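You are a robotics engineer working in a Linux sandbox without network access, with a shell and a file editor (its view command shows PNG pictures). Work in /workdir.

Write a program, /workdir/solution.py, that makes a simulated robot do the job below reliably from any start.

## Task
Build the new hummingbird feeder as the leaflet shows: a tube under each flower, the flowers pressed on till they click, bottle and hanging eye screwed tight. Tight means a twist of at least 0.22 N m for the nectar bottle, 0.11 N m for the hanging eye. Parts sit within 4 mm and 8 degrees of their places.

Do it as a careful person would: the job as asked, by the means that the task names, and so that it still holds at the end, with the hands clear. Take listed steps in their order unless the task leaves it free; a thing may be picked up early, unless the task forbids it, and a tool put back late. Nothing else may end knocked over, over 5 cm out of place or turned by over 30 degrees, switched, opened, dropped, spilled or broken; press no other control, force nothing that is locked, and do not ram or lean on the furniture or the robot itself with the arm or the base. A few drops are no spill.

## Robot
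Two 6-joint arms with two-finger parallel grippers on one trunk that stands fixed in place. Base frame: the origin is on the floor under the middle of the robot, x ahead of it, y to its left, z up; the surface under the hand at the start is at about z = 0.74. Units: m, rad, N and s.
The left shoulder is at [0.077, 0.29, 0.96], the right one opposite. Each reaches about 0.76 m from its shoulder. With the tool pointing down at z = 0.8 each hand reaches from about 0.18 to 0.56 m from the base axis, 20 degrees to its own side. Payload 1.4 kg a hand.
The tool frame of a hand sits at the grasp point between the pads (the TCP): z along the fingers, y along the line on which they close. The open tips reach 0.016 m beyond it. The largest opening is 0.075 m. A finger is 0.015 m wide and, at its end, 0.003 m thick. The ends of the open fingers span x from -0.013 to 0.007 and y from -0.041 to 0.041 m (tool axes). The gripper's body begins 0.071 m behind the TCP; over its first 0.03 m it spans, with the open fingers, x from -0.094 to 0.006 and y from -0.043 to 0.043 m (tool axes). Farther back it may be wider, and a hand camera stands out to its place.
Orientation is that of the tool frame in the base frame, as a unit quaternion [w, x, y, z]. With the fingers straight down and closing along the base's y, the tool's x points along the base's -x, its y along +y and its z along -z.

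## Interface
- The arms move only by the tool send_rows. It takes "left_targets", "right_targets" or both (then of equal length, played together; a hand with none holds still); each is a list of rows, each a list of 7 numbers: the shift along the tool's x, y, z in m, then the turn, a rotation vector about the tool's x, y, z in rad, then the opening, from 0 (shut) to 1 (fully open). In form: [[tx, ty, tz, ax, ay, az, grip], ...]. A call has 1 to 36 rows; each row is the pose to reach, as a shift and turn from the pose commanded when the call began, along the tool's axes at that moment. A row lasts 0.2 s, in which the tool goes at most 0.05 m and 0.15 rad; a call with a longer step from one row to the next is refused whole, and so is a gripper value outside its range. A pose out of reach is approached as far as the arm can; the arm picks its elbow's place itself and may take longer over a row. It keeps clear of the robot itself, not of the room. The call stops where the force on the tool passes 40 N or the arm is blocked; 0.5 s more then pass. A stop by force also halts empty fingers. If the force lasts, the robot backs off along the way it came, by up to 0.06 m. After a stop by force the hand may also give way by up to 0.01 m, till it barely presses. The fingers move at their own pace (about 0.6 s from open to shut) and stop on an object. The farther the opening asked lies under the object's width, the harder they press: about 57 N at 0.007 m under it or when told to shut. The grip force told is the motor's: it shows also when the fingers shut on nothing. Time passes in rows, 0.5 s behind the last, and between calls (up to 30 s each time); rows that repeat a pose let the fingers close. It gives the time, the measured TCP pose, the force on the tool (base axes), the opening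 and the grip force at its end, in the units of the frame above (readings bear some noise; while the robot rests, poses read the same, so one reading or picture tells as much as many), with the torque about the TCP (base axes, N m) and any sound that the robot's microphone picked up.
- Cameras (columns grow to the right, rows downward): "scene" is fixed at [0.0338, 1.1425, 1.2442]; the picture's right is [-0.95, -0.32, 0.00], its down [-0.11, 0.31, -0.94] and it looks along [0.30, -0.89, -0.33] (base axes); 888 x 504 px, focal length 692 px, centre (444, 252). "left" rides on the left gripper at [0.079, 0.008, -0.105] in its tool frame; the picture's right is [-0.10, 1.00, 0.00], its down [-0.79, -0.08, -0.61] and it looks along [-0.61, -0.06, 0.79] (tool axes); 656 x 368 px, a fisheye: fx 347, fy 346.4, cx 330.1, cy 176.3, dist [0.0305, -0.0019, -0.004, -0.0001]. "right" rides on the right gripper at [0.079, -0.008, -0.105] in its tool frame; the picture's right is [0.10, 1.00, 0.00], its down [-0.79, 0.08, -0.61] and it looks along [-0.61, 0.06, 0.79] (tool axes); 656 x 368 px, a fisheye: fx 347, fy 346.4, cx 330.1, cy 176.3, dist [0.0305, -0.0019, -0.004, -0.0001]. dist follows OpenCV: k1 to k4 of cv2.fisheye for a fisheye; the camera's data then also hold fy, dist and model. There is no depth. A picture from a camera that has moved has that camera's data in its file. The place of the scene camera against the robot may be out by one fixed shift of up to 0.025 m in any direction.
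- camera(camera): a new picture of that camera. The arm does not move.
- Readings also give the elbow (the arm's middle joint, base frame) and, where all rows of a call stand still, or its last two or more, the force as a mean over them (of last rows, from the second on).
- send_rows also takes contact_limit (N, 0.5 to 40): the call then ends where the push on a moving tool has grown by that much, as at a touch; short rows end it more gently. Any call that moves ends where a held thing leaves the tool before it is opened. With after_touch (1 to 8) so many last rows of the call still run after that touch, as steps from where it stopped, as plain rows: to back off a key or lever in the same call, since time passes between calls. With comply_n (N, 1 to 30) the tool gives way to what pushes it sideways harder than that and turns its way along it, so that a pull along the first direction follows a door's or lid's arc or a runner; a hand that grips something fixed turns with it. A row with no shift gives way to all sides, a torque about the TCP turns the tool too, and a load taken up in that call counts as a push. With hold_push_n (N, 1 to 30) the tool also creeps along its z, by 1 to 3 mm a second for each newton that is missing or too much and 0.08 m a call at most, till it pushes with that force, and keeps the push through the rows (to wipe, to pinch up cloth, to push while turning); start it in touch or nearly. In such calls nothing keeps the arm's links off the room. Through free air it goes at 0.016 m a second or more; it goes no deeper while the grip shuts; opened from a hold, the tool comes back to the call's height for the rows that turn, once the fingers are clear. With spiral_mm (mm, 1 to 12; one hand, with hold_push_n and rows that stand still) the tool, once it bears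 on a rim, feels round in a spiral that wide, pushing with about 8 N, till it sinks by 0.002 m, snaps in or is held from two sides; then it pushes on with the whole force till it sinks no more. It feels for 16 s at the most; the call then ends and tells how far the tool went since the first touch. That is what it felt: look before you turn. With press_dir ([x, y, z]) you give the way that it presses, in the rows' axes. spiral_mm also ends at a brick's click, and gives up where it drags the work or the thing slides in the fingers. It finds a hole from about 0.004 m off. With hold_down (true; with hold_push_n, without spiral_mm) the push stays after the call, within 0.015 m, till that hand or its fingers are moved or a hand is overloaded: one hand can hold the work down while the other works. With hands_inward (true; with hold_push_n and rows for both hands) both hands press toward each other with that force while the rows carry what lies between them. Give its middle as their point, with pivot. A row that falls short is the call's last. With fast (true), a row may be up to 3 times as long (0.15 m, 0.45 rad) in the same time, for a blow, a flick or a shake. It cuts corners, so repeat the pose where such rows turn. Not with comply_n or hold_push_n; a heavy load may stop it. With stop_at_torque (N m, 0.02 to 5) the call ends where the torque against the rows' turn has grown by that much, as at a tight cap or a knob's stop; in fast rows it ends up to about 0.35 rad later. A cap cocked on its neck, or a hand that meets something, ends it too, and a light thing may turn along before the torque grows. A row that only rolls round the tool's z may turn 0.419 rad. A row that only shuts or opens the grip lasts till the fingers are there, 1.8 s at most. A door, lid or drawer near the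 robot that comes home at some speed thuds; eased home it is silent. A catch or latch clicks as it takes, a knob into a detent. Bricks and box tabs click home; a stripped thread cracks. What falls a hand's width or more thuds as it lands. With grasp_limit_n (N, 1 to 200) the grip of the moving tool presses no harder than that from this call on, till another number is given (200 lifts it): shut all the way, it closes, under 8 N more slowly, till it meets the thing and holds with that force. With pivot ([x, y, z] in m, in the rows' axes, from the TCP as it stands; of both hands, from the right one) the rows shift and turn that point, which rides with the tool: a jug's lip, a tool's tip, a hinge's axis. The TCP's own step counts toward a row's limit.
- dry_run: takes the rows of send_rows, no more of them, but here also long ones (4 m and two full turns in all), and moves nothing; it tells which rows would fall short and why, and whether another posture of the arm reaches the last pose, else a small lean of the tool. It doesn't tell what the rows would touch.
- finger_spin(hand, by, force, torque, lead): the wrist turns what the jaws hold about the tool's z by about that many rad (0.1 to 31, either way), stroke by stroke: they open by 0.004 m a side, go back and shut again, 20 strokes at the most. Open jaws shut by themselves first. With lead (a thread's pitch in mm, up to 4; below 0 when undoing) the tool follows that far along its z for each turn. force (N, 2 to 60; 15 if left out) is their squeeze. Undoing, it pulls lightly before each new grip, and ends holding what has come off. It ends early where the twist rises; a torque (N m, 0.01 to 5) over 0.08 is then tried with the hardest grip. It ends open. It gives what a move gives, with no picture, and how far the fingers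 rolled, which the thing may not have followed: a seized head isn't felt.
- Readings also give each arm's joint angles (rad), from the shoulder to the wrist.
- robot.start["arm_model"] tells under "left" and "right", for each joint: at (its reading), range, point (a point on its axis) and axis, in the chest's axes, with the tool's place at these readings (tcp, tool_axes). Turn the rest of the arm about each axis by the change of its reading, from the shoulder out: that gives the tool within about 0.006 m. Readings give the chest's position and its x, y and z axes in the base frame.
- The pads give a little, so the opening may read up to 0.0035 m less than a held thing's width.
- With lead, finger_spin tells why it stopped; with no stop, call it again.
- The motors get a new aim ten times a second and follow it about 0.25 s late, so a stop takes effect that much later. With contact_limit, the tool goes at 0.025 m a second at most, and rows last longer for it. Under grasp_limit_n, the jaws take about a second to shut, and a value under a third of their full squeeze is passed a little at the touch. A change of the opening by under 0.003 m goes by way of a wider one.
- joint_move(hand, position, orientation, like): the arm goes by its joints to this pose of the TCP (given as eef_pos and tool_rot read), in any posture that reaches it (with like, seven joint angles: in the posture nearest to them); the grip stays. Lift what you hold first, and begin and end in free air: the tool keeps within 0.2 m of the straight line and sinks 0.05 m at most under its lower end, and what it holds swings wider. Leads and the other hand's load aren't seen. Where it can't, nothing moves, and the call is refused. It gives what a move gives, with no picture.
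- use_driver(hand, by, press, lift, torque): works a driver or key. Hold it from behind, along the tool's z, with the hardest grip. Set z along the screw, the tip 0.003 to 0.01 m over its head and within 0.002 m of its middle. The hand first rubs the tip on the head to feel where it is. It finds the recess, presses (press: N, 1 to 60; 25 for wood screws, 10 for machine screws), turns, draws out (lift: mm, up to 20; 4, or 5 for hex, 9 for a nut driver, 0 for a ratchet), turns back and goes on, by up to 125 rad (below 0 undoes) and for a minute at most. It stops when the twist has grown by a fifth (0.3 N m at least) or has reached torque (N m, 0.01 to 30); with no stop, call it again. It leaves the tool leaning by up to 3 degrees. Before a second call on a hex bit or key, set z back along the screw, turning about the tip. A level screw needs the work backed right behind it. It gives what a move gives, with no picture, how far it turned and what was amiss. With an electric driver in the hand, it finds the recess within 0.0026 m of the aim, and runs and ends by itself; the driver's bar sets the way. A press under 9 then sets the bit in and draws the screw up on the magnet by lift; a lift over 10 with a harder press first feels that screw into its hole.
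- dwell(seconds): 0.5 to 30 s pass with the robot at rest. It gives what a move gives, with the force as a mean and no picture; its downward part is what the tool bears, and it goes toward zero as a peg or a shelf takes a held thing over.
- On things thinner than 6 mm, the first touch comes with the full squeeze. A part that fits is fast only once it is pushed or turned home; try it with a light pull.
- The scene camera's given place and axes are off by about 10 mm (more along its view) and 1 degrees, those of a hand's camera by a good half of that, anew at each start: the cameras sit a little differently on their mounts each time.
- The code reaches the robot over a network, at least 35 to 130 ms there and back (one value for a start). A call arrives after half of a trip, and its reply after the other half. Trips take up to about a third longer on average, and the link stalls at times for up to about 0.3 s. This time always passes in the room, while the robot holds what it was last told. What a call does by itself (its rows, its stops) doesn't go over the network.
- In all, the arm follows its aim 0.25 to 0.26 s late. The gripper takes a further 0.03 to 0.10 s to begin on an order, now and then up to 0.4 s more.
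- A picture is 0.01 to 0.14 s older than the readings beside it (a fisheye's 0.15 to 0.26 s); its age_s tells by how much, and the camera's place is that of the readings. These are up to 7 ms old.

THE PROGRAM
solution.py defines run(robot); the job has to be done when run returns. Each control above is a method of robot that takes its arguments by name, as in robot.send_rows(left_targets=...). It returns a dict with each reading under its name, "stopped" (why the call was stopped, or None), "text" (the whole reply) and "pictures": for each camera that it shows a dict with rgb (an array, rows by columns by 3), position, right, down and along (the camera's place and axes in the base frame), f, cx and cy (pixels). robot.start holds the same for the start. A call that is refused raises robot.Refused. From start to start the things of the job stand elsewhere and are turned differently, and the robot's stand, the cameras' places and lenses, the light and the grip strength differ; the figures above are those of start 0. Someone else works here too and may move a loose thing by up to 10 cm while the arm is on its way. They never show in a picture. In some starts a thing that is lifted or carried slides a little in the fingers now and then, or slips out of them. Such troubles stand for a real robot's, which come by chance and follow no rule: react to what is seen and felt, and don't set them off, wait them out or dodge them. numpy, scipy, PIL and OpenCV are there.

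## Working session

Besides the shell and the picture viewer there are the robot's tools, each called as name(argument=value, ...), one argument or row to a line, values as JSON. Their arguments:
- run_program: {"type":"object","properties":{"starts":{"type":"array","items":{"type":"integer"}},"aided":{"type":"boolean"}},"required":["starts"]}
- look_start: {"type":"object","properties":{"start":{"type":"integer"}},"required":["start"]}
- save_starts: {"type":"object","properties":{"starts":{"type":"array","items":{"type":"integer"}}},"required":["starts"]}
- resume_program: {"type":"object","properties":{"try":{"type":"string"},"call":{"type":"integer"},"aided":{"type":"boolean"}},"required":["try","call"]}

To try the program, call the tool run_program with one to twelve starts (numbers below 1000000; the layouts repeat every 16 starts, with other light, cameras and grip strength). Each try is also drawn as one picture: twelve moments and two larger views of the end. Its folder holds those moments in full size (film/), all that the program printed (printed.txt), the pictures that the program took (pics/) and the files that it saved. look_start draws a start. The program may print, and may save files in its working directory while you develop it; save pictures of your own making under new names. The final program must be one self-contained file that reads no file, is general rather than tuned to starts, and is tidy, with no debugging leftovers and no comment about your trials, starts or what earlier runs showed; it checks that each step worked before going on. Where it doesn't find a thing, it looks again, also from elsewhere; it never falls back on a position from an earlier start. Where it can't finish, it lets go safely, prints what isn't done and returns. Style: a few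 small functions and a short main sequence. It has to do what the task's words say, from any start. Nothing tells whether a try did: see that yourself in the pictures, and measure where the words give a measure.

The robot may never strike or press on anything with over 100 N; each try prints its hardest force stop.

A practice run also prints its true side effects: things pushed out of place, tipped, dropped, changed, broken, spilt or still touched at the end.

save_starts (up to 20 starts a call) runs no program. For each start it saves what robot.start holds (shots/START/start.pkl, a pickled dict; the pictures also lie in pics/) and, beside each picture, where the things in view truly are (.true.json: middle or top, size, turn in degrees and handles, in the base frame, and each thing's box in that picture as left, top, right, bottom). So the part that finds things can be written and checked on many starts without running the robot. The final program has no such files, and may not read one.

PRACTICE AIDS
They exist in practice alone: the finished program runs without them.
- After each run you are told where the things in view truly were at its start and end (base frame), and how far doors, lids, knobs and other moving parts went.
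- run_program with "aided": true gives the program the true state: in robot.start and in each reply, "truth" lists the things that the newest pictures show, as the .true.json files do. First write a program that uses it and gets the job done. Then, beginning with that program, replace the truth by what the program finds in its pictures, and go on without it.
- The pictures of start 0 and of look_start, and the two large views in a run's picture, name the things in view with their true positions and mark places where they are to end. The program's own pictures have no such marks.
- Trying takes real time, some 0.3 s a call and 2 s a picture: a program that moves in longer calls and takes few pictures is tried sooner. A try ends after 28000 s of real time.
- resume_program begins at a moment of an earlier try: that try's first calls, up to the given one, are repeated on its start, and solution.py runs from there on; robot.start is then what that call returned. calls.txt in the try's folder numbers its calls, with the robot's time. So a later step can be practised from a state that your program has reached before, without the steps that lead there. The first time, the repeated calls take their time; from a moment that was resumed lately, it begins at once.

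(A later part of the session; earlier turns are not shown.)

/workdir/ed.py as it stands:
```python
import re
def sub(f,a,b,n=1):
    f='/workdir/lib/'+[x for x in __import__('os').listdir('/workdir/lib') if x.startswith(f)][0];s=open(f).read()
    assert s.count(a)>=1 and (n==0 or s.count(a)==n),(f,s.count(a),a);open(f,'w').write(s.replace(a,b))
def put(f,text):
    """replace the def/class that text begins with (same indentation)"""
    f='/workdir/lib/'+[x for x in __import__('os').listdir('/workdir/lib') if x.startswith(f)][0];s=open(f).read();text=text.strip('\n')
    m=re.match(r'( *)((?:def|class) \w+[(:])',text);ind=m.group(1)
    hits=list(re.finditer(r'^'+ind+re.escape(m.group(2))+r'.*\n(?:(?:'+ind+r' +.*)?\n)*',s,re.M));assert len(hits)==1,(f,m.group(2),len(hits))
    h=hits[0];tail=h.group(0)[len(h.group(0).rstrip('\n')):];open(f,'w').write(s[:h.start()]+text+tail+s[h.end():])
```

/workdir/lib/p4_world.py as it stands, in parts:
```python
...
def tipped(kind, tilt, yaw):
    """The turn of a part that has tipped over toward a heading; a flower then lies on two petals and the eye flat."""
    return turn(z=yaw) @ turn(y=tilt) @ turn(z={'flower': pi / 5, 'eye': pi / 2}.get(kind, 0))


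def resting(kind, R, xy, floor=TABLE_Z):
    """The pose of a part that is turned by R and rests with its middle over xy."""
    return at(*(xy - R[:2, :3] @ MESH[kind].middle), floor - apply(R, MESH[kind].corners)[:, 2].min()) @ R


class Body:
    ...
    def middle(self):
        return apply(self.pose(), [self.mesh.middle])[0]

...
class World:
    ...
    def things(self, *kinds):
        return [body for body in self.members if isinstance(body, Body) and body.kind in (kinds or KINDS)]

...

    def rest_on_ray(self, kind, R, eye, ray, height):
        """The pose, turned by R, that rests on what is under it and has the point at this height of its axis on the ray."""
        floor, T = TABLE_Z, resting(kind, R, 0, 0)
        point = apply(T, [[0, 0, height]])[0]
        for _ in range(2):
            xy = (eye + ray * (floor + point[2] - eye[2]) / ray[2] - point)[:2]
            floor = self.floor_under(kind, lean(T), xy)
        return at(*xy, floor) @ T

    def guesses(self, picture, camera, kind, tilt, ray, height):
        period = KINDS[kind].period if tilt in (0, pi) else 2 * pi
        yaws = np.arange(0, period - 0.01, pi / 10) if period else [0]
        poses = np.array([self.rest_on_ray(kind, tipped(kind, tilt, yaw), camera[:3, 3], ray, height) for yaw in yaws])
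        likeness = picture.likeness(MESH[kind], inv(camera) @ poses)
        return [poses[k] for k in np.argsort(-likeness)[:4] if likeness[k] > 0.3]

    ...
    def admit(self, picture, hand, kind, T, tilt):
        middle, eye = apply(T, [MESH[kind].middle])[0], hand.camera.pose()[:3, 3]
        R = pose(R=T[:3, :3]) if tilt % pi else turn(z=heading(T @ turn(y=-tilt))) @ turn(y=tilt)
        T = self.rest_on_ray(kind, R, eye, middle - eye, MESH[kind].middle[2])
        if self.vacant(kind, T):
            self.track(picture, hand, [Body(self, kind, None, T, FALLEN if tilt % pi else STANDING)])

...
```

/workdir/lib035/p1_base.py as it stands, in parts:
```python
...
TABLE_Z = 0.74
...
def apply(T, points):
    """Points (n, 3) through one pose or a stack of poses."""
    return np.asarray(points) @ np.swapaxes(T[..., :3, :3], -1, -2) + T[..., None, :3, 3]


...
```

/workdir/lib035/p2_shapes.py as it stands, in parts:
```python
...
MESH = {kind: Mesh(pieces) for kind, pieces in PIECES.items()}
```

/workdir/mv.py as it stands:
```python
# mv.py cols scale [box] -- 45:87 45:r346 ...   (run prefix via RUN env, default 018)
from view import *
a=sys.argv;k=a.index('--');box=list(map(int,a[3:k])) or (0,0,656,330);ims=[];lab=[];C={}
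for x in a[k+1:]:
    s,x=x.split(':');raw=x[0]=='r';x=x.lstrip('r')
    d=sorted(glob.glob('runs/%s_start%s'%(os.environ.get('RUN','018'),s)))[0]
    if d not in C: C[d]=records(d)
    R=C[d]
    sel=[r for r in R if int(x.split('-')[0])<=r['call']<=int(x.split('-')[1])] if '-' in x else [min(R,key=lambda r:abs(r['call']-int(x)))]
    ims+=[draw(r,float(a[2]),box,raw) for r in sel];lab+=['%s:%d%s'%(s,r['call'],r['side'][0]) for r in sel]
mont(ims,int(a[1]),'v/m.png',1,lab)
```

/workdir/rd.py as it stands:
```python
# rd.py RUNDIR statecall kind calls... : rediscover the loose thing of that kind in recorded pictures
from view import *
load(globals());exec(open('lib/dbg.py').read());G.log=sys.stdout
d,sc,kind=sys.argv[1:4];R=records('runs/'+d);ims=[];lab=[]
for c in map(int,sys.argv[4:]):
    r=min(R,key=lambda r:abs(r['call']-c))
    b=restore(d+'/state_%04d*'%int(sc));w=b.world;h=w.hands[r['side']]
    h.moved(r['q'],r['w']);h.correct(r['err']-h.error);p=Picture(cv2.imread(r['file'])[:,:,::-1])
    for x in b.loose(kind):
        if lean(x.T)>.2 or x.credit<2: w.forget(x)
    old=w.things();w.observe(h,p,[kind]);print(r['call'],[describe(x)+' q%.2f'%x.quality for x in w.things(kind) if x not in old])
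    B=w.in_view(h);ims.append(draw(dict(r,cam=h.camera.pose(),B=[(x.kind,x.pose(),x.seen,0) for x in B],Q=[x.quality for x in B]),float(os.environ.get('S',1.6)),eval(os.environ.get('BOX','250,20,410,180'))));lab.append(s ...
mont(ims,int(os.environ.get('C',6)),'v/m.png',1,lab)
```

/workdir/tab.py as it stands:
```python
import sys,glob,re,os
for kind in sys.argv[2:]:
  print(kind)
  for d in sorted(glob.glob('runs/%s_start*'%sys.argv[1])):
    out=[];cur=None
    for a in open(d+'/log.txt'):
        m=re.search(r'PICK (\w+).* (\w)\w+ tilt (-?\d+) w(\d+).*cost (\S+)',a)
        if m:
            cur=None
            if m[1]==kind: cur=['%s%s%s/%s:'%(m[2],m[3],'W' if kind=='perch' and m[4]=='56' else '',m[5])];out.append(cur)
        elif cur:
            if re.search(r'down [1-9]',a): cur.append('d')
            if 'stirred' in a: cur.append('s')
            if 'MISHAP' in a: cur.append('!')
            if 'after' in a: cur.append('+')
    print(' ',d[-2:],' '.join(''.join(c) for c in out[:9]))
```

View /workdir/v/m.png

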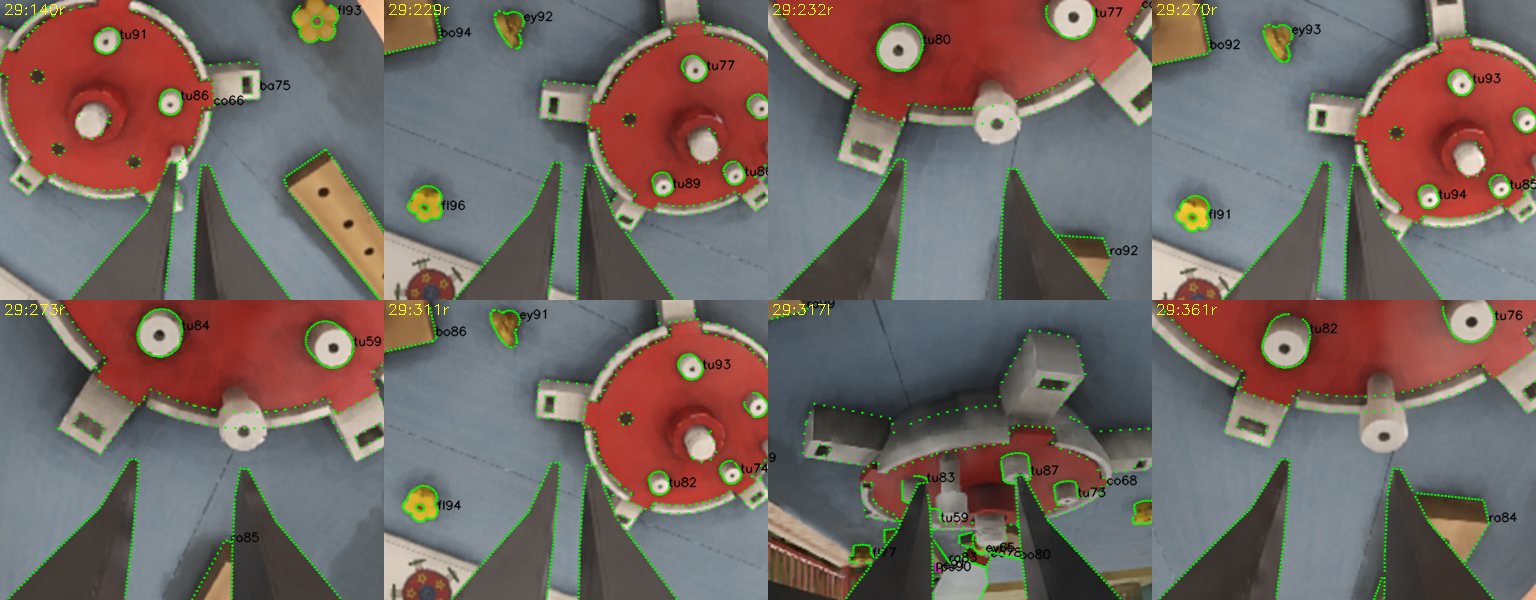

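```bash
cd /workdir && cat >> rd.py <<'E'
E
sed -i 's/^d,sc,kind=/_bf=World.best_fit\ndef bf(self,p,h,m,P,*a):\n    q,T=_bf(self,p,h,m,P,*a)\n    if os.environ.get("V"): print("   from %.0f"%np.degrees(lean(P[0])),[int(np.degrees(np.arctan2(x[1,2],x[0,2]))) for x in P],"q%.2f"%q,T is not None and "l%.0f y%.0f"%(np.degrees(lean(T)),np.degrees(np.arctan2(T[1,2],T[0,2]))))\n    return q,T\nWorld.best_fit=bf\nd,sc,kind=/' rd.py; V=1 python rd.py 036_start21 566 flower 569 585 596 649 691 582; grep -n "flower" lib/p2_shapes.py; sed -n 1,60p lib/p2_shapes.py
```

```text
   from 0 [0, 0, 0, 0] q0.00 False
   from 180 [18, 0, 36, 54] q0.00 False
   from 74 [-144, -162, 162, 144] q0.00 False
   from 90 [0, 162, -144, 144] q0.43 l84 y34
569 []
   from 0 [0, 0, 0, 0] q0.45 l0 y-99
   from 180 [54, 0, 18, 36] q0.00 False
   from 74 [-18, 126, -90, 162] q0.33 l68 y167
   from 90 [144, -36, 162, -72] q0.40 l88 y166
   from 0 [0, 0, 0, 0] q0.42 l0 y-91
   from 180 [18, 36, 54, 0] q0.27 l180 y-9
   from 74 [126, -36, 144, -54] q0.35 l72 y-65
   from 90 [144, -54, -72, 162] q0.36 l91 y163
585 []
   from 0 [0, 0, 0, 0] q0.26 l0 y75
   from 180 [54, 36, 0, 18] q0.25 l180 y177
   from 74 [18, 53, 36, -144] q0.62 l88 y50
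   from 90 [36, 54, -144, -162] q0.63 l88 y50
596 []
   from 0 [0, 0, 0, 0] q0.00 False
   from 180 [54, 36, 0, 18] q0.00 False
   from 74 [162, -36, -18, -126] q0.36 l81 y-108
   from 90 [162, -36, -54, 180] q0.35 l108 y-45
649 []
   from 0 [0, 0, 0, 0] q0.00 False
   from 180 [0, 54, 36, 18] q0.29 l180 y-37
   from 74 [72, -90, -108, -126] q0.43 l60 y76
   from 90 [72, 144, 126, 90] q0.40 l85 y48
691 []
   from 0 [0, 0, 0, 0] q0.39 l0 y113
   from 180 [54, 36, 0, 18] q0.34 l180 y-85
   from 74 [53, -90, -108, 72] q0.86 l63 y65
   from 90 [72, -108, 126, -162] q0.73 l87 y49
582 ['flower(557 -46 754 l62 h104 c1) q0.87']
52:def flower_pieces():
70:    'flower': flower_pieces(),
# ---------------------------------------------------------------- shapes (drawn in mm)

TABLE, WHITE, RED, YELLOW, GREEN, BLACK, BLUE, NAVY, BRASS, WOOD, GREY, GLASS, STEEL, SHADE, HIDDEN = range(15)
FIVE = [turn(z=k * 2 * pi / 5) for k in range(5)]


def arc(r, start=0.0, end=2 * pi, n=24):
    a = np.linspace(start, end, n, endpoint=abs(end - start) < 2 * pi)
    return np.c_[np.cos(a), np.sin(a)] * np.reshape(r, (-1, 1))


def rect(x0, x1, half):
    return np.array([[x0, -half], [x1, -half], [x1, half], [x0, half]], float)


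def loft(colours, levels, T=np.eye(4)):
    """A surface through (outline, height) levels, with one colour or one for each band."""
    rings = np.array([np.c_[outline, np.full(len(outline), z)] for outline, z in levels])
    return np.broadcast_to(colours, len(levels) - 1), apply(T, rings)


def lathe(colours, profile, T=np.eye(4), n=24):
    return loft(colours, [(arc(r, n=n), z) for r, z in profile], T)


def slab(colour, outline, bottom, top, T=np.eye(4), hole=None):
    """A prism, with a dark hole in its top if one is given."""
    middle = outline * 0 + (outline if hole is None else hole).mean(0)
    levels = [(middle, bottom), (outline, bottom), (outline, top)]
    if hole is None:
        return loft(colour, levels + [(middle, top)], T)
    return loft([colour] * 3 + [SHADE], levels + [(hole, top), (middle, top)], T)


def basin_pieces():
    lip = np.vstack([arc(77.5, 0.16, 1.097, 8), arc(73.5, 1.097, 0.16, 8)])
    return [lathe([SHADE, SHADE, WHITE, WHITE, WHITE, WHITE],
                  [(0, 0), (60, 0), (72.6, 13), (78, 28), (65.8, 28), (60, 5), (0, 5)], n=50),
            slab(WHITE, arc(9), 0, 65),
            *[slab(WHITE, rect(68, 112.7, 10.9), 0, 20.5, T, rect(100.4, 107.3, 6.5)) for T in FIVE],
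            *[slab(WHITE, lip, 28, 34, T) for T in FIVE]]


def cover_pieces():
    edge = np.array([[30], [45], [58]]) * [np.cos(pi / 5), -np.sin(pi / 5)]
    half = np.vstack([[[15, -1]], arc(15, -pi / 5, 0, 1), edge, arc(71.4, -pi / 5, -0.136, 5), [[79.3, -9.7]]])
    sector = np.vstack([half, [[79.3, 0]], half[::-1] * [1, -1]])
    hole = unit(sector - [50, 0]) * 5 + [50, 0]
    return [slab(RED, sector, 0, 3, T, hole) for T in FIVE] + [slab(RED, arc(18.8), 0, 22, hole=arc(10.5))]


def flower_pieces():
    a = wrap(np.arange(40) * pi / 20, 2 * pi / 5)
    petals = arc(9.2 * np.cos(a) + np.sqrt(6.8 ** 2 - (9.2 * np.sin(a)) ** 2), n=40)
    rings = [(arc(r, n=40), z) for r, z in ((0, 0), (7.5, 0), (11.2, 0), (11.2, 12.5))]
    return [loft([SHADE] + [YELLOW] * 5 + [RED],
                 rings + [(petals, 12.5), (petals, 18), (arc(3.8, n=40), 18), (petals * 0, 18.5)])]


def finger_pieces(sign):
```

```bash
cd /workdir && python - <<'E'
from ed import *
sub('p4','''    def rest_on_ray(self, kind, R, eye, ray, height):
        """The pose, turned by R, that rests on what is under it and has the point at this height of its axis on the ray."""
        floor, T = TABLE_Z, resting(kind, R, 0, 0)
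''','''    def rest_on_ray(self, kind, R, eye, ray, height, high):
        """The pose, turned by R, that has the point at this height of its axis on the ray and rests on what is under it.

        Where it could be both on the feeder and behind it, high tells which.
        """
        floor, T = TABLE_Z + 0.032 * high, resting(kind, R, 0, 0)
''')
sub('p4',"""        poses = np.array([self.rest_on_ray(kind, tipped(kind, tilt, yaw), camera[:3, 3], ray, height) for yaw in yaws])
""","""        poses = np.unique([self.rest_on_ray(kind, tipped(kind, tilt, yaw), camera[:3, 3], ray, height, high)
                           for yaw, high in product(yaws, {False, any(body.fast for body in self.things('cover'))})], axis=0)
""")
sub('p4',"""        T = self.rest_on_ray(kind, R, eye, middle - eye, MESH[kind].middle[2])
""","""        high = apply(T, MESH[kind].corners)[:, 2].min() > TABLE_Z + 0.025
        T = self.rest_on_ray(kind, R, eye, middle - eye, MESH[kind].middle[2], high)
""")
E
S=1.2 BOX=170,0,490,250 C=4 python rd.py 036_start29 229 tube 140 232 273 317 361 226 223 220 217; awk '$1>=613 && $1<1060' runs/036_start1/log.txt | grep -v "aimed\|down" | cut -c1-120 | awk '!/touched/ || n++%5==0'; RUN=036 python mv.py 4 0.6 0 0 656 368 -- 1:622 1:632 1:636 1:650 1:662 1:665 1:680 1:700 1:987 1:995 1:1004 1:1020
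```

```text
613 t911 DROP perch(413 -123 861 l8 h159 c2)
614 t912   reply send_rows  {'heard': 'thud'}
615 t913 MISHAP the held thing left the tool
621 t922 PICK perch(361 -104 745 l88 h-24 c1) left tilt 7 w56 o75 cost 8.8 TO TABLE
638 t952   reply send_rows stopped in row 3 (left hand): the force on the tool passed its limit at 40 N (the readings {}
639 t953 MISHAP stopped in row 3 (left hand): the force on the tool passed its limit at 40 N (the readings are from afte
640 t956 PICK perch(362 -104 743 l90 h-18 c2) left tilt 14 w56 o69 cost 8.4 TO TABLE
650 t969   width 54.7
652 t971   held w 54.7 [37.1 -0.5 8.8] q0.91
652 t971 SET [465.0 109.4] lean 90 left tilt 13 r434 q3 1.40 q5 -0.2 q6 -1.9
661 t988   lies perch(464 129 741 l87 h90 c2)
661 t988 PICK perch(464 129 741 l87 h90 c2) left tilt 52 w56 o75 cost 2.5 
665 t997 MISHAP the perch does not show where it was
669 t1005 PICK perch(462 128 745 l89 h94 c1) left tilt 53 w56 o75 cost 3.6 
680 t1021   width 55.0
682 t1023   held w 55.0 [-14.6 0.2 43.1] q0.75
682 t1023 FIT [400.1 148.3] left tilt -35 r373 q3 1.56 q5 0.6 q6 -1.1
693 t1038   touched [0.3 0.0 13.2] [-0.1 -0.3]
732 t1082   touched [-2.0 -1.2 13.5] [1.6 1.3]
768 t1128 MISHAP the perch did not go in
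782 t1156 FIT [400.0 148.3] left tilt -35 r372 q3 1.65 q5 0.6 q6 -1.1
797 t1177   touched [0.5 -0.0 13.9] [-0.2 -0.5]
837 t1222   touched [-0.3 -1.0 14.0] [0.9 -0.2]
869 t1262 MISHAP the perch did not go in
883 t1290 FIT [399.8 148.6] left tilt -35 r371 q3 1.68 q5 0.6 q6 -1.1
894 t1305   touched [-0.6 0.6 14.1] [-0.2 0.8]
930 t1345   touched [-0.3 -1.7 14.1] [1.3 -0.3]
961 t1384 MISHAP the perch did not go in
975 t1412 SET [333.7 452.3] lean 34 left tilt 0 r308 q3 2.08 q5 0.0 q6 1.3
984 t1424   lies perch(320 461 755 l43 h131 c2)
984 t1424 PICK perch(320 461 755 l43 h131 c2) left tilt 28 w56 o75 cost 0.9 
987 t1428 MISHAP the perch does not show where it was
991 t1437 PICK perch(330 448 745 l89 h136 c1) left tilt 52 w56 o75 cost 5.9 
995 t1444 MISHAP the perch does not show where it was
1000 t1454 PICK perch(330 449 746 l88 h136 c1) left tilt 52 w56 o75 cost 6.6 
1004 t1461 MISHAP the perch does not show where it was
1009 t1471 PICK perch(330 449 745 l89 h136 c1) left tilt -35 w56 o75 cost 6.9 TO TABLE
1020 t1488   width 54.8
1022 t1490   held w 54.8 [24.2 -0.3 36.2] q0.90
1022 t1490 SET [445.0 200.0] lean 0 left tilt 55 r383 q3 2.54 q5 -0.3 q6 -0.2
1032 t1508   lies perch(448 201 761 l0 h0 c2)
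1032 t1508 PICK perch(448 201 761 l0 h0 c2) left tilt 7 w56 o75 cost 0.3 
1041 t1521   width 54.6
1043 t1524   held w 54.6 [5.2 -0.1 47.1] q0.97
1043 t1524 FIT [400.6 147.7] left tilt 7 r373 q3 1.77 q5 0.1 q6 1.5
1058 t1545   after [-0.2 -0.1 -0.3] 0.9 q0.93 True
1058 t1545 PICK ring(294 319 743 l0 h1 c2) left tilt 7 w36 o55 cost 0.4 Traceback (most recent call last):
  File "/workdir/rd.py", line 13, in <module>
    b=restore(d+'/state_%04d*'%int(sc));w=b.world;h=w.hands[r['side']]
  File "<string>", line 93, in restore
IndexError: list index out of range
```

View /workdir/v/m.png

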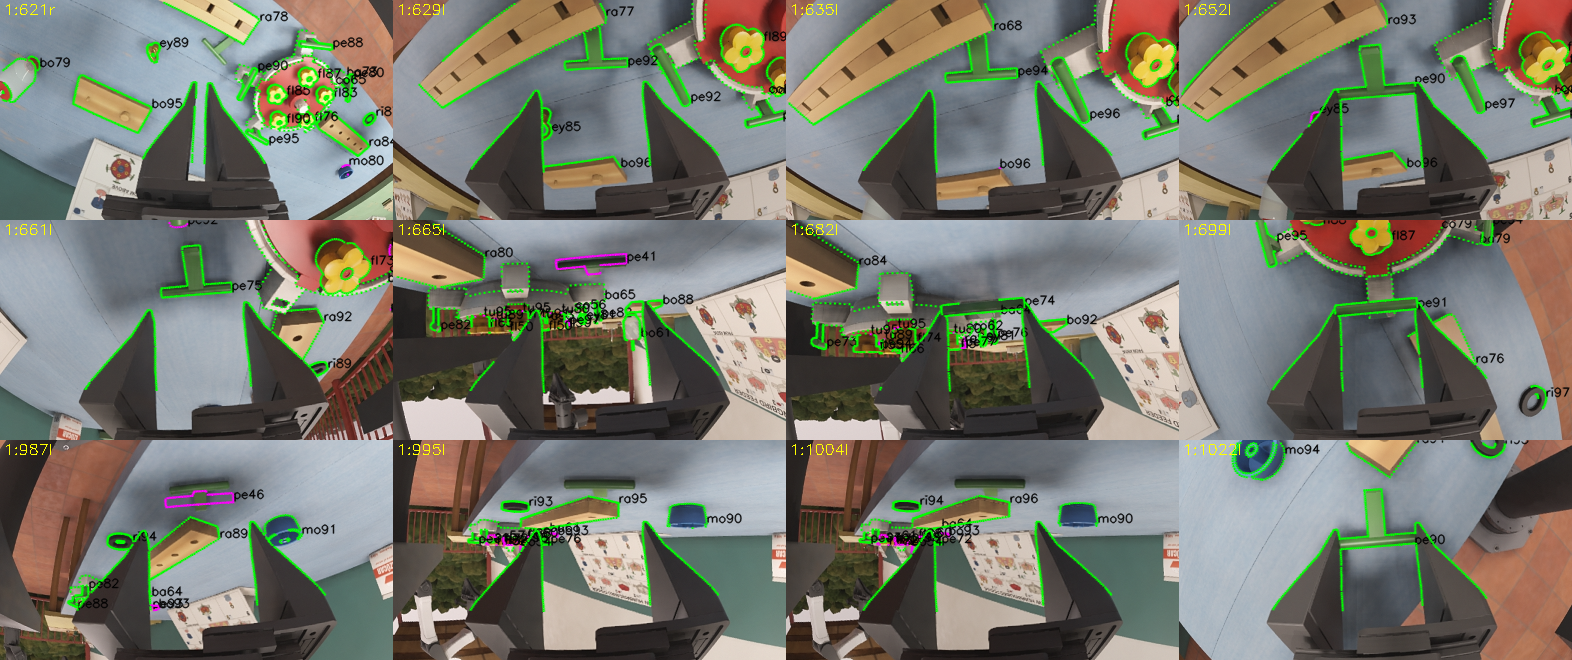

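```bash
cd /workdir && ls && wc -l lib/*.py && cat build.py && cat fk.sh rep.sh
```

```text
__pycache__
bias.py
build.py
c0.py
carve.py
cm.py
d1.py
d2.py
d3.py
dev_dither.py
dev_exp.py
dev_full.py
di.py
di2.py
dr.py
e.py
ed.py
err.pkl
f1.pkl
fake.py
finger.pkl
fit1.py
fitfinger.py
fitlib.py
fk.sh
fl.py
fq.py
fr.py
fr2.py
fr3.py
ft.py
k0.py
kp.py
lay.py
lib
lib018
lib023
lib025
lib035
lk.py
lo.py
load.py
m1.py
m2.py
mo.py
mont.py
mv.py
osc.py
pal0.py
pal1.py
par.pkl
ph.py
pics
rd.py
rec.pkl
rec0.pkl
rep.sh
res.py
rf.py
rl.py
roc.py
roc2.py
runs
s1.py
s2.py
s3.py
s4.py
s5.py
s6.py
s7.py
sc.py
shapefit.py
shots
sol_025_dev.py
solution.py
src
stall.py
start0
sv.py
t1.py
t2.py
t3.py
t4.py
t5.py
t6.py
tab.py
top.log
tr.py
v
view.py
which
x_cam.py
x_drop.py
x_far.py
x_osc.py
zb.py
   106 lib/dbg.py
   150 lib/p1_base.py
   151 lib/p2_shapes.py
   180 lib/p3_camera.py
   416 lib/p4_world.py
   342 lib/p5_plan.py
   160 lib/p6_arm.py
   556 lib/p7_job.py
  2061 total
# build.py [dev [extra.py]]
import sys,re,textwrap,glob
parts=[open(f).read().rstrip('\n') for f in sorted(glob.glob('lib/p*.py'))]
s='\n\n\n'.join(parts).replace('#PALETTE\n',open('lib/palette.txt').read().rstrip('\n')+'\n')+'\n'
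if len(sys.argv)>1:
    s+='\nimport pickle,sys,time,os,glob\n'+open('lib/dbg.py').read().split('def restore')[0]+(open(sys.argv[2]).read() if len(sys.argv)>2 else '')+'\nrun=guarded(run)\n'
else:
    s=re.sub(r'^ *(note|checkpoint)\(.*\n','',s,flags=re.M).replace(' as mishap:',':')
open('solution.py','w').write(s);compile(s,'solution.py','exec');print(len(s.splitlines()),'lines')
# compact offline plan listing
for s in "$@"; do echo "== $s"; python fake.py "${RUN:-018}_start$s/state*survey*" 2>&1 | awk '/PICK/{k=$3;sub(/\(.*/,"",k);c=$0;sub(/.*cost /,"",c); if(c+0>1.6||/TABLE/||(k=="perch"&&/w8/)){print;p=1}else p=0;next} /FIT/{if(p)print;next} {print}' | cut -c1-120; done
for d in runs/$1_start*; do echo == ${d##*start}; grep -E "MISHAP|ACCOUNT|REFIT|CRASH|HOPE|END|DROP|Error|SURVEY|cpu|heard.*(crack|thud|pop)" $d/log.txt | cut -c1-130; done; python tab.py $1 cover tube flower perch ring bottle moat eye | grep -v '^  [0-9]* $'
```

```bash
cd /workdir && cat lib/p5_plan.py
```

```text
# ---------------------------------------------------------------- planning

ALL_ROUND = np.arange(24) * pi / 12
TILTS = np.radians([*range(-49, 50, 7), 51.5, 53, 54.5, 56.5])
# With the elbow bent less than this (rad), the hand does not keep still.
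STEADY_ELBOW = 0.72
# The lowest corners of the camera and the palm.
BODY_CORNERS = np.array([(x, y * sign, z) for sign in (1, -1)
                         for x, y, z in ((106, 20, -124), (90, 20, -103), (-94, 43, -62), (6, 43, -68))]) * MM
# From the camera along z to what the fingertips hold.
SIGHT_LINE = at(0.0795, 0, -0.1055) @ turn(y=-0.53)
# The robot's own plate and shoulders.
ROBOT = np.array([*product(np.linspace(0.09, 0.15, 6), np.arange(-0.45, 0.46, 0.01), (0.81, 0.835, 0.86)),
                  *[(x + dx, y + dy, z) for x, y, _ in SHOULDER.values()
                    for dx, dy in arc(0.068) for z in np.arange(0.87, 1.1, 0.02)]])

# How a part is held: the height on its axis, the directions in which the pads may close,
# its width there (mm), and a cost for a hold that is only second best.
HOLDS = {
    'basin': [(57, ALL_ROUND, 18, 0)],
    'cover': [(14.5, ALL_ROUND, 37.6, 0)],
    'tube': [(27, ALL_ROUND, 14.3, 0)],
    'flower': [(14, np.arange(10) * pi / 5, 30, 0), (14, (np.arange(10) + 0.5) * pi / 5, 31, 0.5)],
    'perch': [(37, (pi / 2, -pi / 2), 56, 0), (36, (0, pi), 7.7, 3)],
    'ring': [(3, ALL_ROUND, 35.5, 0)],
    'bottle': [(72, ALL_ROUND, 56, 0)],
    'moat': [(21, ALL_ROUND, 51.5, 0)],
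    'eye': [(26, (pi / 2, -pi / 2), 5, 0), (26, (0, pi), 28, 0.25)],
}
# By how much the pads may stay short of a far part's middle, and above it.
SHORTFALLS = [(0, 0), *product((0.006, 0.009, 0.012), (0, 0.0025))]
Grasp = namedtuple('Grasp', 'T width tilt short cost')
Goals = namedtuple('Goals', 'poses costs depth')
Plan = namedtuple('Plan', 'cost body side grasp opening goals')
# The tool's pose about the point that it holds, for each tilt.
APPROACHES = np.array([turn(y=-tilt) @ DOWN @ at(0.001 - 0.003 * np.sin(tilt), 0, -PADS[2]) for tilt in TILTS])


def unknown_dots(world):
    """A steep hill over every large place far back where neither bare table nor a known thing has shown."""
    unknown = cv2.morphologyEx(1 - world.bare, cv2.MORPH_CLOSE, np.ones((5, 5))) & (1 - footprints(world.things(), 0.02))
    unknown = cv2.morphologyEx(unknown, cv2.MORPH_OPEN, np.ones((11, 11)))
    unknown[(MAP_POINTS[..., 0] < 0.5) | (abs(MAP_POINTS[..., 1]) > 0.52)] = 0
    height = cv2.distanceTransform(unknown, cv2.DIST_L2, 3) * CELL * 3
    return (MAP_POINTS + height[..., None] * [0, 0, 1])[(height > 0) & (height < 0.3)][::3]


def footprints(bodies, margin):
    taken = np.zeros(MAP_CELLS, np.uint8)
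    for body in bodies:
        cells = ((body.dots()[:, :2] - MAP_CORNER) / CELL).round().astype(int)
        taken[tuple(np.clip(cells, 0, np.array(MAP_CELLS) - 1).T)] = 1
    return (cv2.distanceTransform(1 - taken, cv2.DIST_L2, 3) * CELL <= margin).astype(np.uint8)


def obstacles(world, moving=None):
    """Dots on everything but what the hands hold, the thing that is to be moved and what rides on it."""
    fixed = [body for body in world.things() + [body for body in world.vanished if world.lacks(body.kind)]
             if not isinstance(body.parent, Hand) and not (moving and moving in (body, body.parent))]
    return np.vstack([ROBOT, unknown_dots(world), *[body.dots() for body in fixed]]).astype('f', order='F')


def tip_corners(opening):
    return np.array([(x, y * (opening / 2 + 0.003), 0.016) for x, y in product((0.006, -0.005), (1, -1))])


def seen_from(T, dots):
    return T[:3, :3].T.astype('f') @ dots.T - (T[:3, 3] @ T[:3, :3]).astype('f')[:, None]


def hand_gap(T, opening, dots):
    """The gap between the dots and the fingers, palm and camera of a hand at T, as far as it matters."""
    x, y, z = seen_from(T, dots)
    near = (abs(y) < 0.09) & (z < 0.04) & (z - x < 0.055) & ((x < 0.035) | (z < -0.07))
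    x, y, z = x[near], abs(y[near]), z[near]
    outer = opening / 2 + np.maximum(0.0057 - 0.17 * z, 0.0035 - 0.375 * z)
    fingers = x - 0.006, z - 0.016, -0.06 - z, 0.7 * (z - x - 0.021), opening / 2 - 0.01 - y, y - outer
    palm = x - 0.009, -0.1 - x, z + 0.06, -0.25 - z, y - 0.053
    camera = x - 0.108, -x, z + 0.1, -0.17 - z, 0.79 * x + 0.61 * z - 0.0078, y - 0.028
    return min(reduce(np.maximum, sides).min(initial=0.04) for sides in (fingers, palm, camera))


def load_gap(T, mesh, dots):
    x, y, z = seen_from(T, dots)
    return np.max([np.hypot(x, y) - mesh.girth, -z, z - 2 * mesh.middle[2]], 0).min()


def clearance(hand, T, opening, dots, load=None):
    """The gap between a hand at T, with its load, and the dots, the table and the zone that the robot keeps out of."""
    gaps = [hand_gap(T, opening, dots) + hand.world.leeway, apply(T, BODY_CORNERS)[:, 2].min() - TABLE_Z,
            12 * (apply(T, tip_corners(opening))[:, 2].min() - TABLE_Z + 0.001)]
    if T[0, 3] < 0.33 and slack(hand.joints_for(T)) > 0:
        gaps.append(hand_gap(forward(hand.side, hand.joints_for(T)), opening, ROBOT) - 0.016)
    if load:
        gaps.append(load_gap(T @ load.T, load.mesh, dots))
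    return min(gaps)


def crowding(gap):
    return np.inf if gap < 0.001 else 3 * max(1 - gap / 0.012, 0) ** 2


def blindness(T, dots):
    """A cost for a pose in which something stands between the camera and the fingertips."""
    x, y, z = seen_from(T @ SIGHT_LINE, dots)
    return 5 * ((np.hypot(x, y) < 0.01) & (z > 0) & (z < 0.115)).any()


def holds(kind, T, rough):
    """Where the pads may close on a part at pose T: point, direction, width and cost. Rough holds take it any way round."""
    for height, directions, width, cost in HOLDS[kind]:
        for direction in np.c_[np.cos(directions), np.sin(directions)] @ T[:3, :2].T:
            yield apply(T, [[0, 0, height * MM]])[0], direction, width * MM, cost
    middle = apply(T, [MESH[kind].middle])[0]
    for direction in np.c_[arc(1), np.zeros(24)] if rough else ():
        extent = (apply(T, MESH[kind].corners) - middle) @ direction
        if np.ptp(extent) < 0.064:
            yield middle + direction * (extent.min() + extent.max()) / 2, direction, np.ptp(extent), 4


def grasps(kind, T, far=False):
    """Tool poses that hold a part at pose T, with the pads as level as the floor demands; for a far part, poorer ones too."""
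    floor = max(apply(T, MESH[kind].corners)[:, 2].min(), TABLE_Z)
    shortfalls = SHORTFALLS if far else SHORTFALLS[:1]
    for (point, (x, y, z), width, cost), (short, high) in product(holds(kind, T, far and abs(T[2, 2]) < 0.5), shortfalls):
        slope = np.clip((point[2] - floor - 0.008) / (width / 2 + 0.012), 0.2, 0.55)
        if abs(z) < slope and short < 0.0065 + 0.19 * width:
            steep, cost = TILTS > (0.7 if short else -pi), cost + 2 * abs(z) + (125 * short) ** 2 + 250 * high
            tools = at(*point) @ turn(z=np.arctan2(-x, y)) @ at(-short, 0, high) @ turn(x=np.arcsin(z)) @ APPROACHES[steep]
            tools[:, 2, 3] += np.maximum(floor + 0.001 - apply(tools, tip_corners(width + 0.012))[..., 2].min(1), 0)
            yield from (Grasp(tool, width, tilt, short, cost) for tool, tilt in zip(tools, TILTS[steep]))


def backed_off(T, distance):
    return at(*unit([0, 0, 1] - T[:3, 2]) * distance) @ T


def shoulder_distance(xy):
    return min(norm(xy - shoulder[:2]) for shoulder in SHOULDER.values())


def strain(hand, T, reserve=0.0):
    """A cost that grows near the arm's limits and is endless beyond them; a reserve keeps the elbow bent by that much more."""
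    q = hand.joints_for(T)
    stretch = np.interp(q[..., 2] - reserve, (0.22, 0.42, 0.7, 0.9), (8, 3, 0.3, 0))
    cost = 0.1 * q[..., 5] ** 2 + np.maximum(0.3 - slack(q), 0) * 2 + stretch
    return np.where((slack(q) > 0.06) & (q[..., 2] > 0.42), cost, np.inf)


def distrust(hand, T):
    """A cost near the poses in which things have gone wrong."""
    scale = np.array([0.6, 0.6, 0.6, 0.06])
    return sum(1.2 * np.exp(-(((T - setback) / scale) ** 2).sum((-1, -2))) for setback in hand.setbacks)


def awkwardness(hand, T, depth=0):
    """The cost of working at a pose; to set a part into a seat that deep, the camera must look down and the elbow be bent."""
    tilt = np.arctan2(-T[..., 2, 0], -T[..., 2, 2])
    cost = (tilt - 0.15) ** 2 + distrust(hand, T)
    if not depth:
        return cost + strain(hand, T) + np.minimum(0.2 * strain(hand, at(z=0.02) @ T), 1)
    return cost + np.maximum(strain(hand, T), strain(hand, at(z=depth + 0.005) @ T, 0.2)) + 10 * np.maximum(abs(tilt) - 0.6, 0)


def cheapest(plans):
    return min(filter(None, plans), key=lambda plan: plan[0], default=None)


def easiest_place(hand, places, costs, width, dots, limit=np.inf):
    """The cost and index of the best of some tool poses at which to let go, if it is under the limit."""
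    best = limit, None
    for k in np.argsort(costs)[:40]:
        if costs[k] < best[0] - 0.05:
            higher = dots[dots[:, 2] > apply(places[k], tip_corners(width))[:, 2].min() + 0.005]
            gap = min(clearance(hand, at(z=0.007) @ places[k], width + 0.01, dots), clearance(hand, places[k], width + 0.01, higher))
            best = cheapest([best, (costs[k] + crowding(2 * gap) + blindness(at(z=0.007) @ places[k], dots), k)])
    return best


def easiest_goal(world, hand, body, goals):
    """The index of the goal to which the hand best takes what it holds, or None."""
    places = goals.poses @ inv(body.T)
    costs = awkwardness(hand, places, goals.depth) + goals.costs
    return easiest_place(hand, places, costs, hand.width, obstacles(world, body))[1]


def approach(hand, grasp, dots):
    """The cost of getting the fingers round a part among its neighbours, and the best opening for it."""
    best = np.inf, None
    for spare, risk in ((0.032, -0.1), (0.019, 0), (0.013, 0.6), (0.009, 2), (0.006, 4)):
        if risk < best[0] and (risk >= 0 or grasp.width < 0.015):
            gap = clearance(hand, grasp.T, grasp.width + spare, dots)
            best = cheapest([best, (crowding(gap) + risk, grasp.width + spare)])
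            if gap < -spare / 2:
                break
    if best[1] is None:
        return best
    on_the_way = max(crowding(clearance(hand, backed_off(grasp.T, way), best[1], dots)) for way in (0.02, 0.045))
    return best[0] + on_the_way + blindness(grasp.T, dots), best[1]


def plan_transfer(world, body, start, goals, dots):
    """The easiest arm and grasp for moving a part from a pose to one of the goals."""
    far = shoulder_distance(start[:2, 3]) > (0.62 if lean(start) < 0.5 else 0.48) and not goals.depth
    best, options = Plan(np.inf, *[None] * 5), list(grasps(body.kind, start, far))
    picks = np.reshape([grasp.T for grasp in options], (-1, 4, 4))
    for hand in world.hands.values() if len(picks) and len(goals.poses) else ():
        costs = awkwardness(hand, picks) + [grasp.cost for grasp in options]
        if body.kind == 'tube':
            costs += 5 * (hand.joints_for(picks)[:, 2] < STEADY_ELBOW + 0.06)
        usable = np.flatnonzero(costs < best.cost)
        places = goals.poses @ inv(start) @ picks[usable, None]
        costs = costs[usable, None] + awkwardness(hand, places, goals.depth) + goals.costs
        for tried, k in enumerate(np.argsort(costs.min(1))):
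            if costs[k].min() + 0.02 * tried >= best.cost:
                break
            grasp = options[usable[k]]
            tight, opening = approach(hand, grasp, dots)
            cost, goal = easiest_place(hand, places[k], costs[k] + tight, grasp.width, dots, best.cost)
            if goal is not None:
                best = Plan(cost, body, hand.side, grasp, opening, goals)
    return best if best.body else None


def free_spots(world, body, centre, count):
    """Places on the bare table with room around them for the body, the nearest to a point first."""
    others = [other for other in world.things() if body not in (other, other.parent)]
    table = cv2.morphologyEx(world.bare | footprints(world.things(), 0.02), cv2.MORPH_CLOSE, np.ones((7, 7)))
    room = cv2.distanceTransform(table, cv2.DIST_L2, 3) * CELL > max(0.75 * body.mesh.girth, 0.07)
    points, spots = MAP_POINTS[room & (footprints(others, max(body.mesh.radius + 0.015, 0.05)) == 0)][:, :2], []
    while len(points) and len(spots) < count:
        spots.append(points[norm(points - centre, axis=1).argmin()])
        points = points[norm(points - spots[-1], axis=1) > 0.08]
    return spots


def table_stops(world, body, centre):
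    """Poses in which the part could be left on free places near a point; slim parts stand badly."""
    tilts = (0, pi / 2) if len(KINDS[body.kind].tilts) > 1 else (0,)
    spins = FIVE if lean(body.pose()) > 2.5 else FIVE[:1]
    stops = [(resting(body.kind, tipped(body.kind, tilt, yaw) @ spin, spot),
              2 * norm(spot - centre) + (4 * (not tilt) if body.kind in ('tube', 'perch') else tilt))
             for spot, tilt, yaw, spin in product(free_spots(world, body, centre, 8 - len(spins)), tilts, ALL_ROUND[::2], spins)]
    if not stops:
        raise Hopeless('there is no room on the table')
    return Goals(*map(np.array, zip(*stops)), 0)


def within_grasp(world, body):
    return bool(plan_transfer(world, body, body.pose(), Goals(body.pose()[None], 0, 0), obstacles(world, body)))


def plan_relay(world, body, goals):
    """The first move of the easiest way to a goal that leads over one or two stops on the table."""
    dots, start = obstacles(world, body), body.pose()
    stops = table_stops(world, body, np.array([0.42, np.clip(start[1, 3], -0.2, 0.2)]))
    for _ in range(2 * within_grasp(world, body)):
        onward = [plan_transfer(world, body, stop, goals, dots) for stop in stops.poses]
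        useful = [k for k, plan in enumerate(onward) if plan]
        goals = Goals(stops.poses[useful], stops.costs[useful] + [1 + onward[k].cost for k in useful], 0)
        plan = plan_transfer(world, body, start, goals, dots)
        if plan or not useful:
            return plan
    return None


def turned_about(axis, T, angles):
    """The pose T turned clockwise about the vertical through a point, by each of the angles."""
    return np.array([at(*axis) @ turn(z=-angle) @ at(*-axis) for angle in angles]) @ T


def sweep(hand, axis, T):
    """How far a hand at T can turn clockwise about the vertical through a point, up to half a turn."""
    angles = np.linspace(0, 3.1, 32)
    return angles[max(np.cumprod(strain(hand, turned_about(axis, T, angles)) < 0.7).sum() - 1, 0)]


def plan_stroke(world, body):
    """The arm and grasp with which a part on its thread can be turned farthest."""
    plans, axis = [], body.pose()[:3, 3]
    for hand, grasp in product(world.hands.values(), grasps(body.kind, upright(body.pose()))):
        if 0.1 < grasp.tilt < 0.8 and strain(hand, grasp.T) < 0.8 and strain(hand, backed_off(grasp.T, 0.02)) < np.inf:
            cost = 2 * abs(grasp.tilt - 0.24) + grasp.cost + 3 * norm((hand.T - grasp.T)[:3, 3]) + distrust(hand, grasp.T)
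            plans.append(Plan(cost - sweep(hand, axis, grasp.T), body, hand.side, grasp, max(grasp.width, 0.028) + 0.019, None))
    return cheapest(plans)


def stretched(hand, T, most=0.5):
    """Joint angles for a pose, with the tool leant outward about its tip by as much as reach demands."""
    axis = np.cross([0, 0, 1], unit((SHOULDER[hand.side] - T[:3, 3]) * [1, 1, 0]))
    for tilt in np.arange(0, most, 0.02):
        q = hand.joints_for(pose(T[:3, 3], rot(axis * tilt) @ T[:3, :3]))
        if slack(q) > 0.025 and q[2] > 0.38:
            return q
    return np.full(6, np.nan)


def straight(hand, start, end, step):
    """Joint angles along the straight way between two tool poses."""
    shift, spin = end[:3, 3] - start[:3, 3], rotvec(end @ inv(start))
    shares = np.linspace(0, 1, int(max(norm(shift) / step, norm(spin) / 0.09)) + 2)[1:]
    return np.array([stretched(hand, pose(start[:3, 3] + shift * s, rot(spin * s) @ start[:3, :3])) for s in shares])


def raised(hand, T, height):
    """Joint angles for the pose lifted to a height, and drawn in toward the shoulder if reach demands."""
    inward = unit((SHOULDER[hand.side] - T[:3, 3]) * [1, 1, 0])
    for draw in np.arange(0, 0.45, 0.01):
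        q = stretched(hand, at(*inward[:2] * draw, max(height - T[2, 3], 0)) @ T, min(0.05 + 5 * draw, 0.8))
        if slack(q) > 0 and q[2] > min(0.38 + 6 * (height - T[2, 3]), 0.7):
            break
    return q


def paced(corners):
    """Joint angles a row apart along straight ways between the corners; a stretched arm goes more slowly."""
    path = [corners[0]]
    for corner in corners[1:]:
        rows = 2
        while rows > 1:
            step = 0.085 * np.clip((path[-1][2] - 0.15) / 0.75, 0.4, 1)
            rows = int(abs((corner - path[-1]) * [1.3, 1.3, 1, 1, 1, 0.7]).max() / step) + 1
            path.append(path[-1] + (corner - path[-1]) / rows)


def plan_route(world, hand, end, opening, load):
    """The lowest way up, across and down that keeps the hand and its load well clear of everything."""
    dots, best = obstacles(world, load), (-np.inf, None)
    ends = [(T[:3, 3], clearance(hand, T, opening, dots, load)) for T in (hand.T, end)]
    for height in min(hand.T[2, 3], end[2, 3]) + np.arange(0, 0.3, 0.025):
        corners = [hand.q, raised(hand, hand.T, height), raised(hand, end, height), stretched(hand, end)]
        if np.isnan(corners).any():
            continue
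        path = paced(corners)
        margin = min(clearance(hand, T, opening, dots, load)
                     - min(0.02, *[gap + 0.15 * norm(T[:3, 3] - p) - 0.003 for p, gap in ends])
                     for T in map(hand.true_pose, path))
        best = max(best, (margin, path), key=lambda pair: pair[0])
        if margin > 0:
            break
    return best[1]
```

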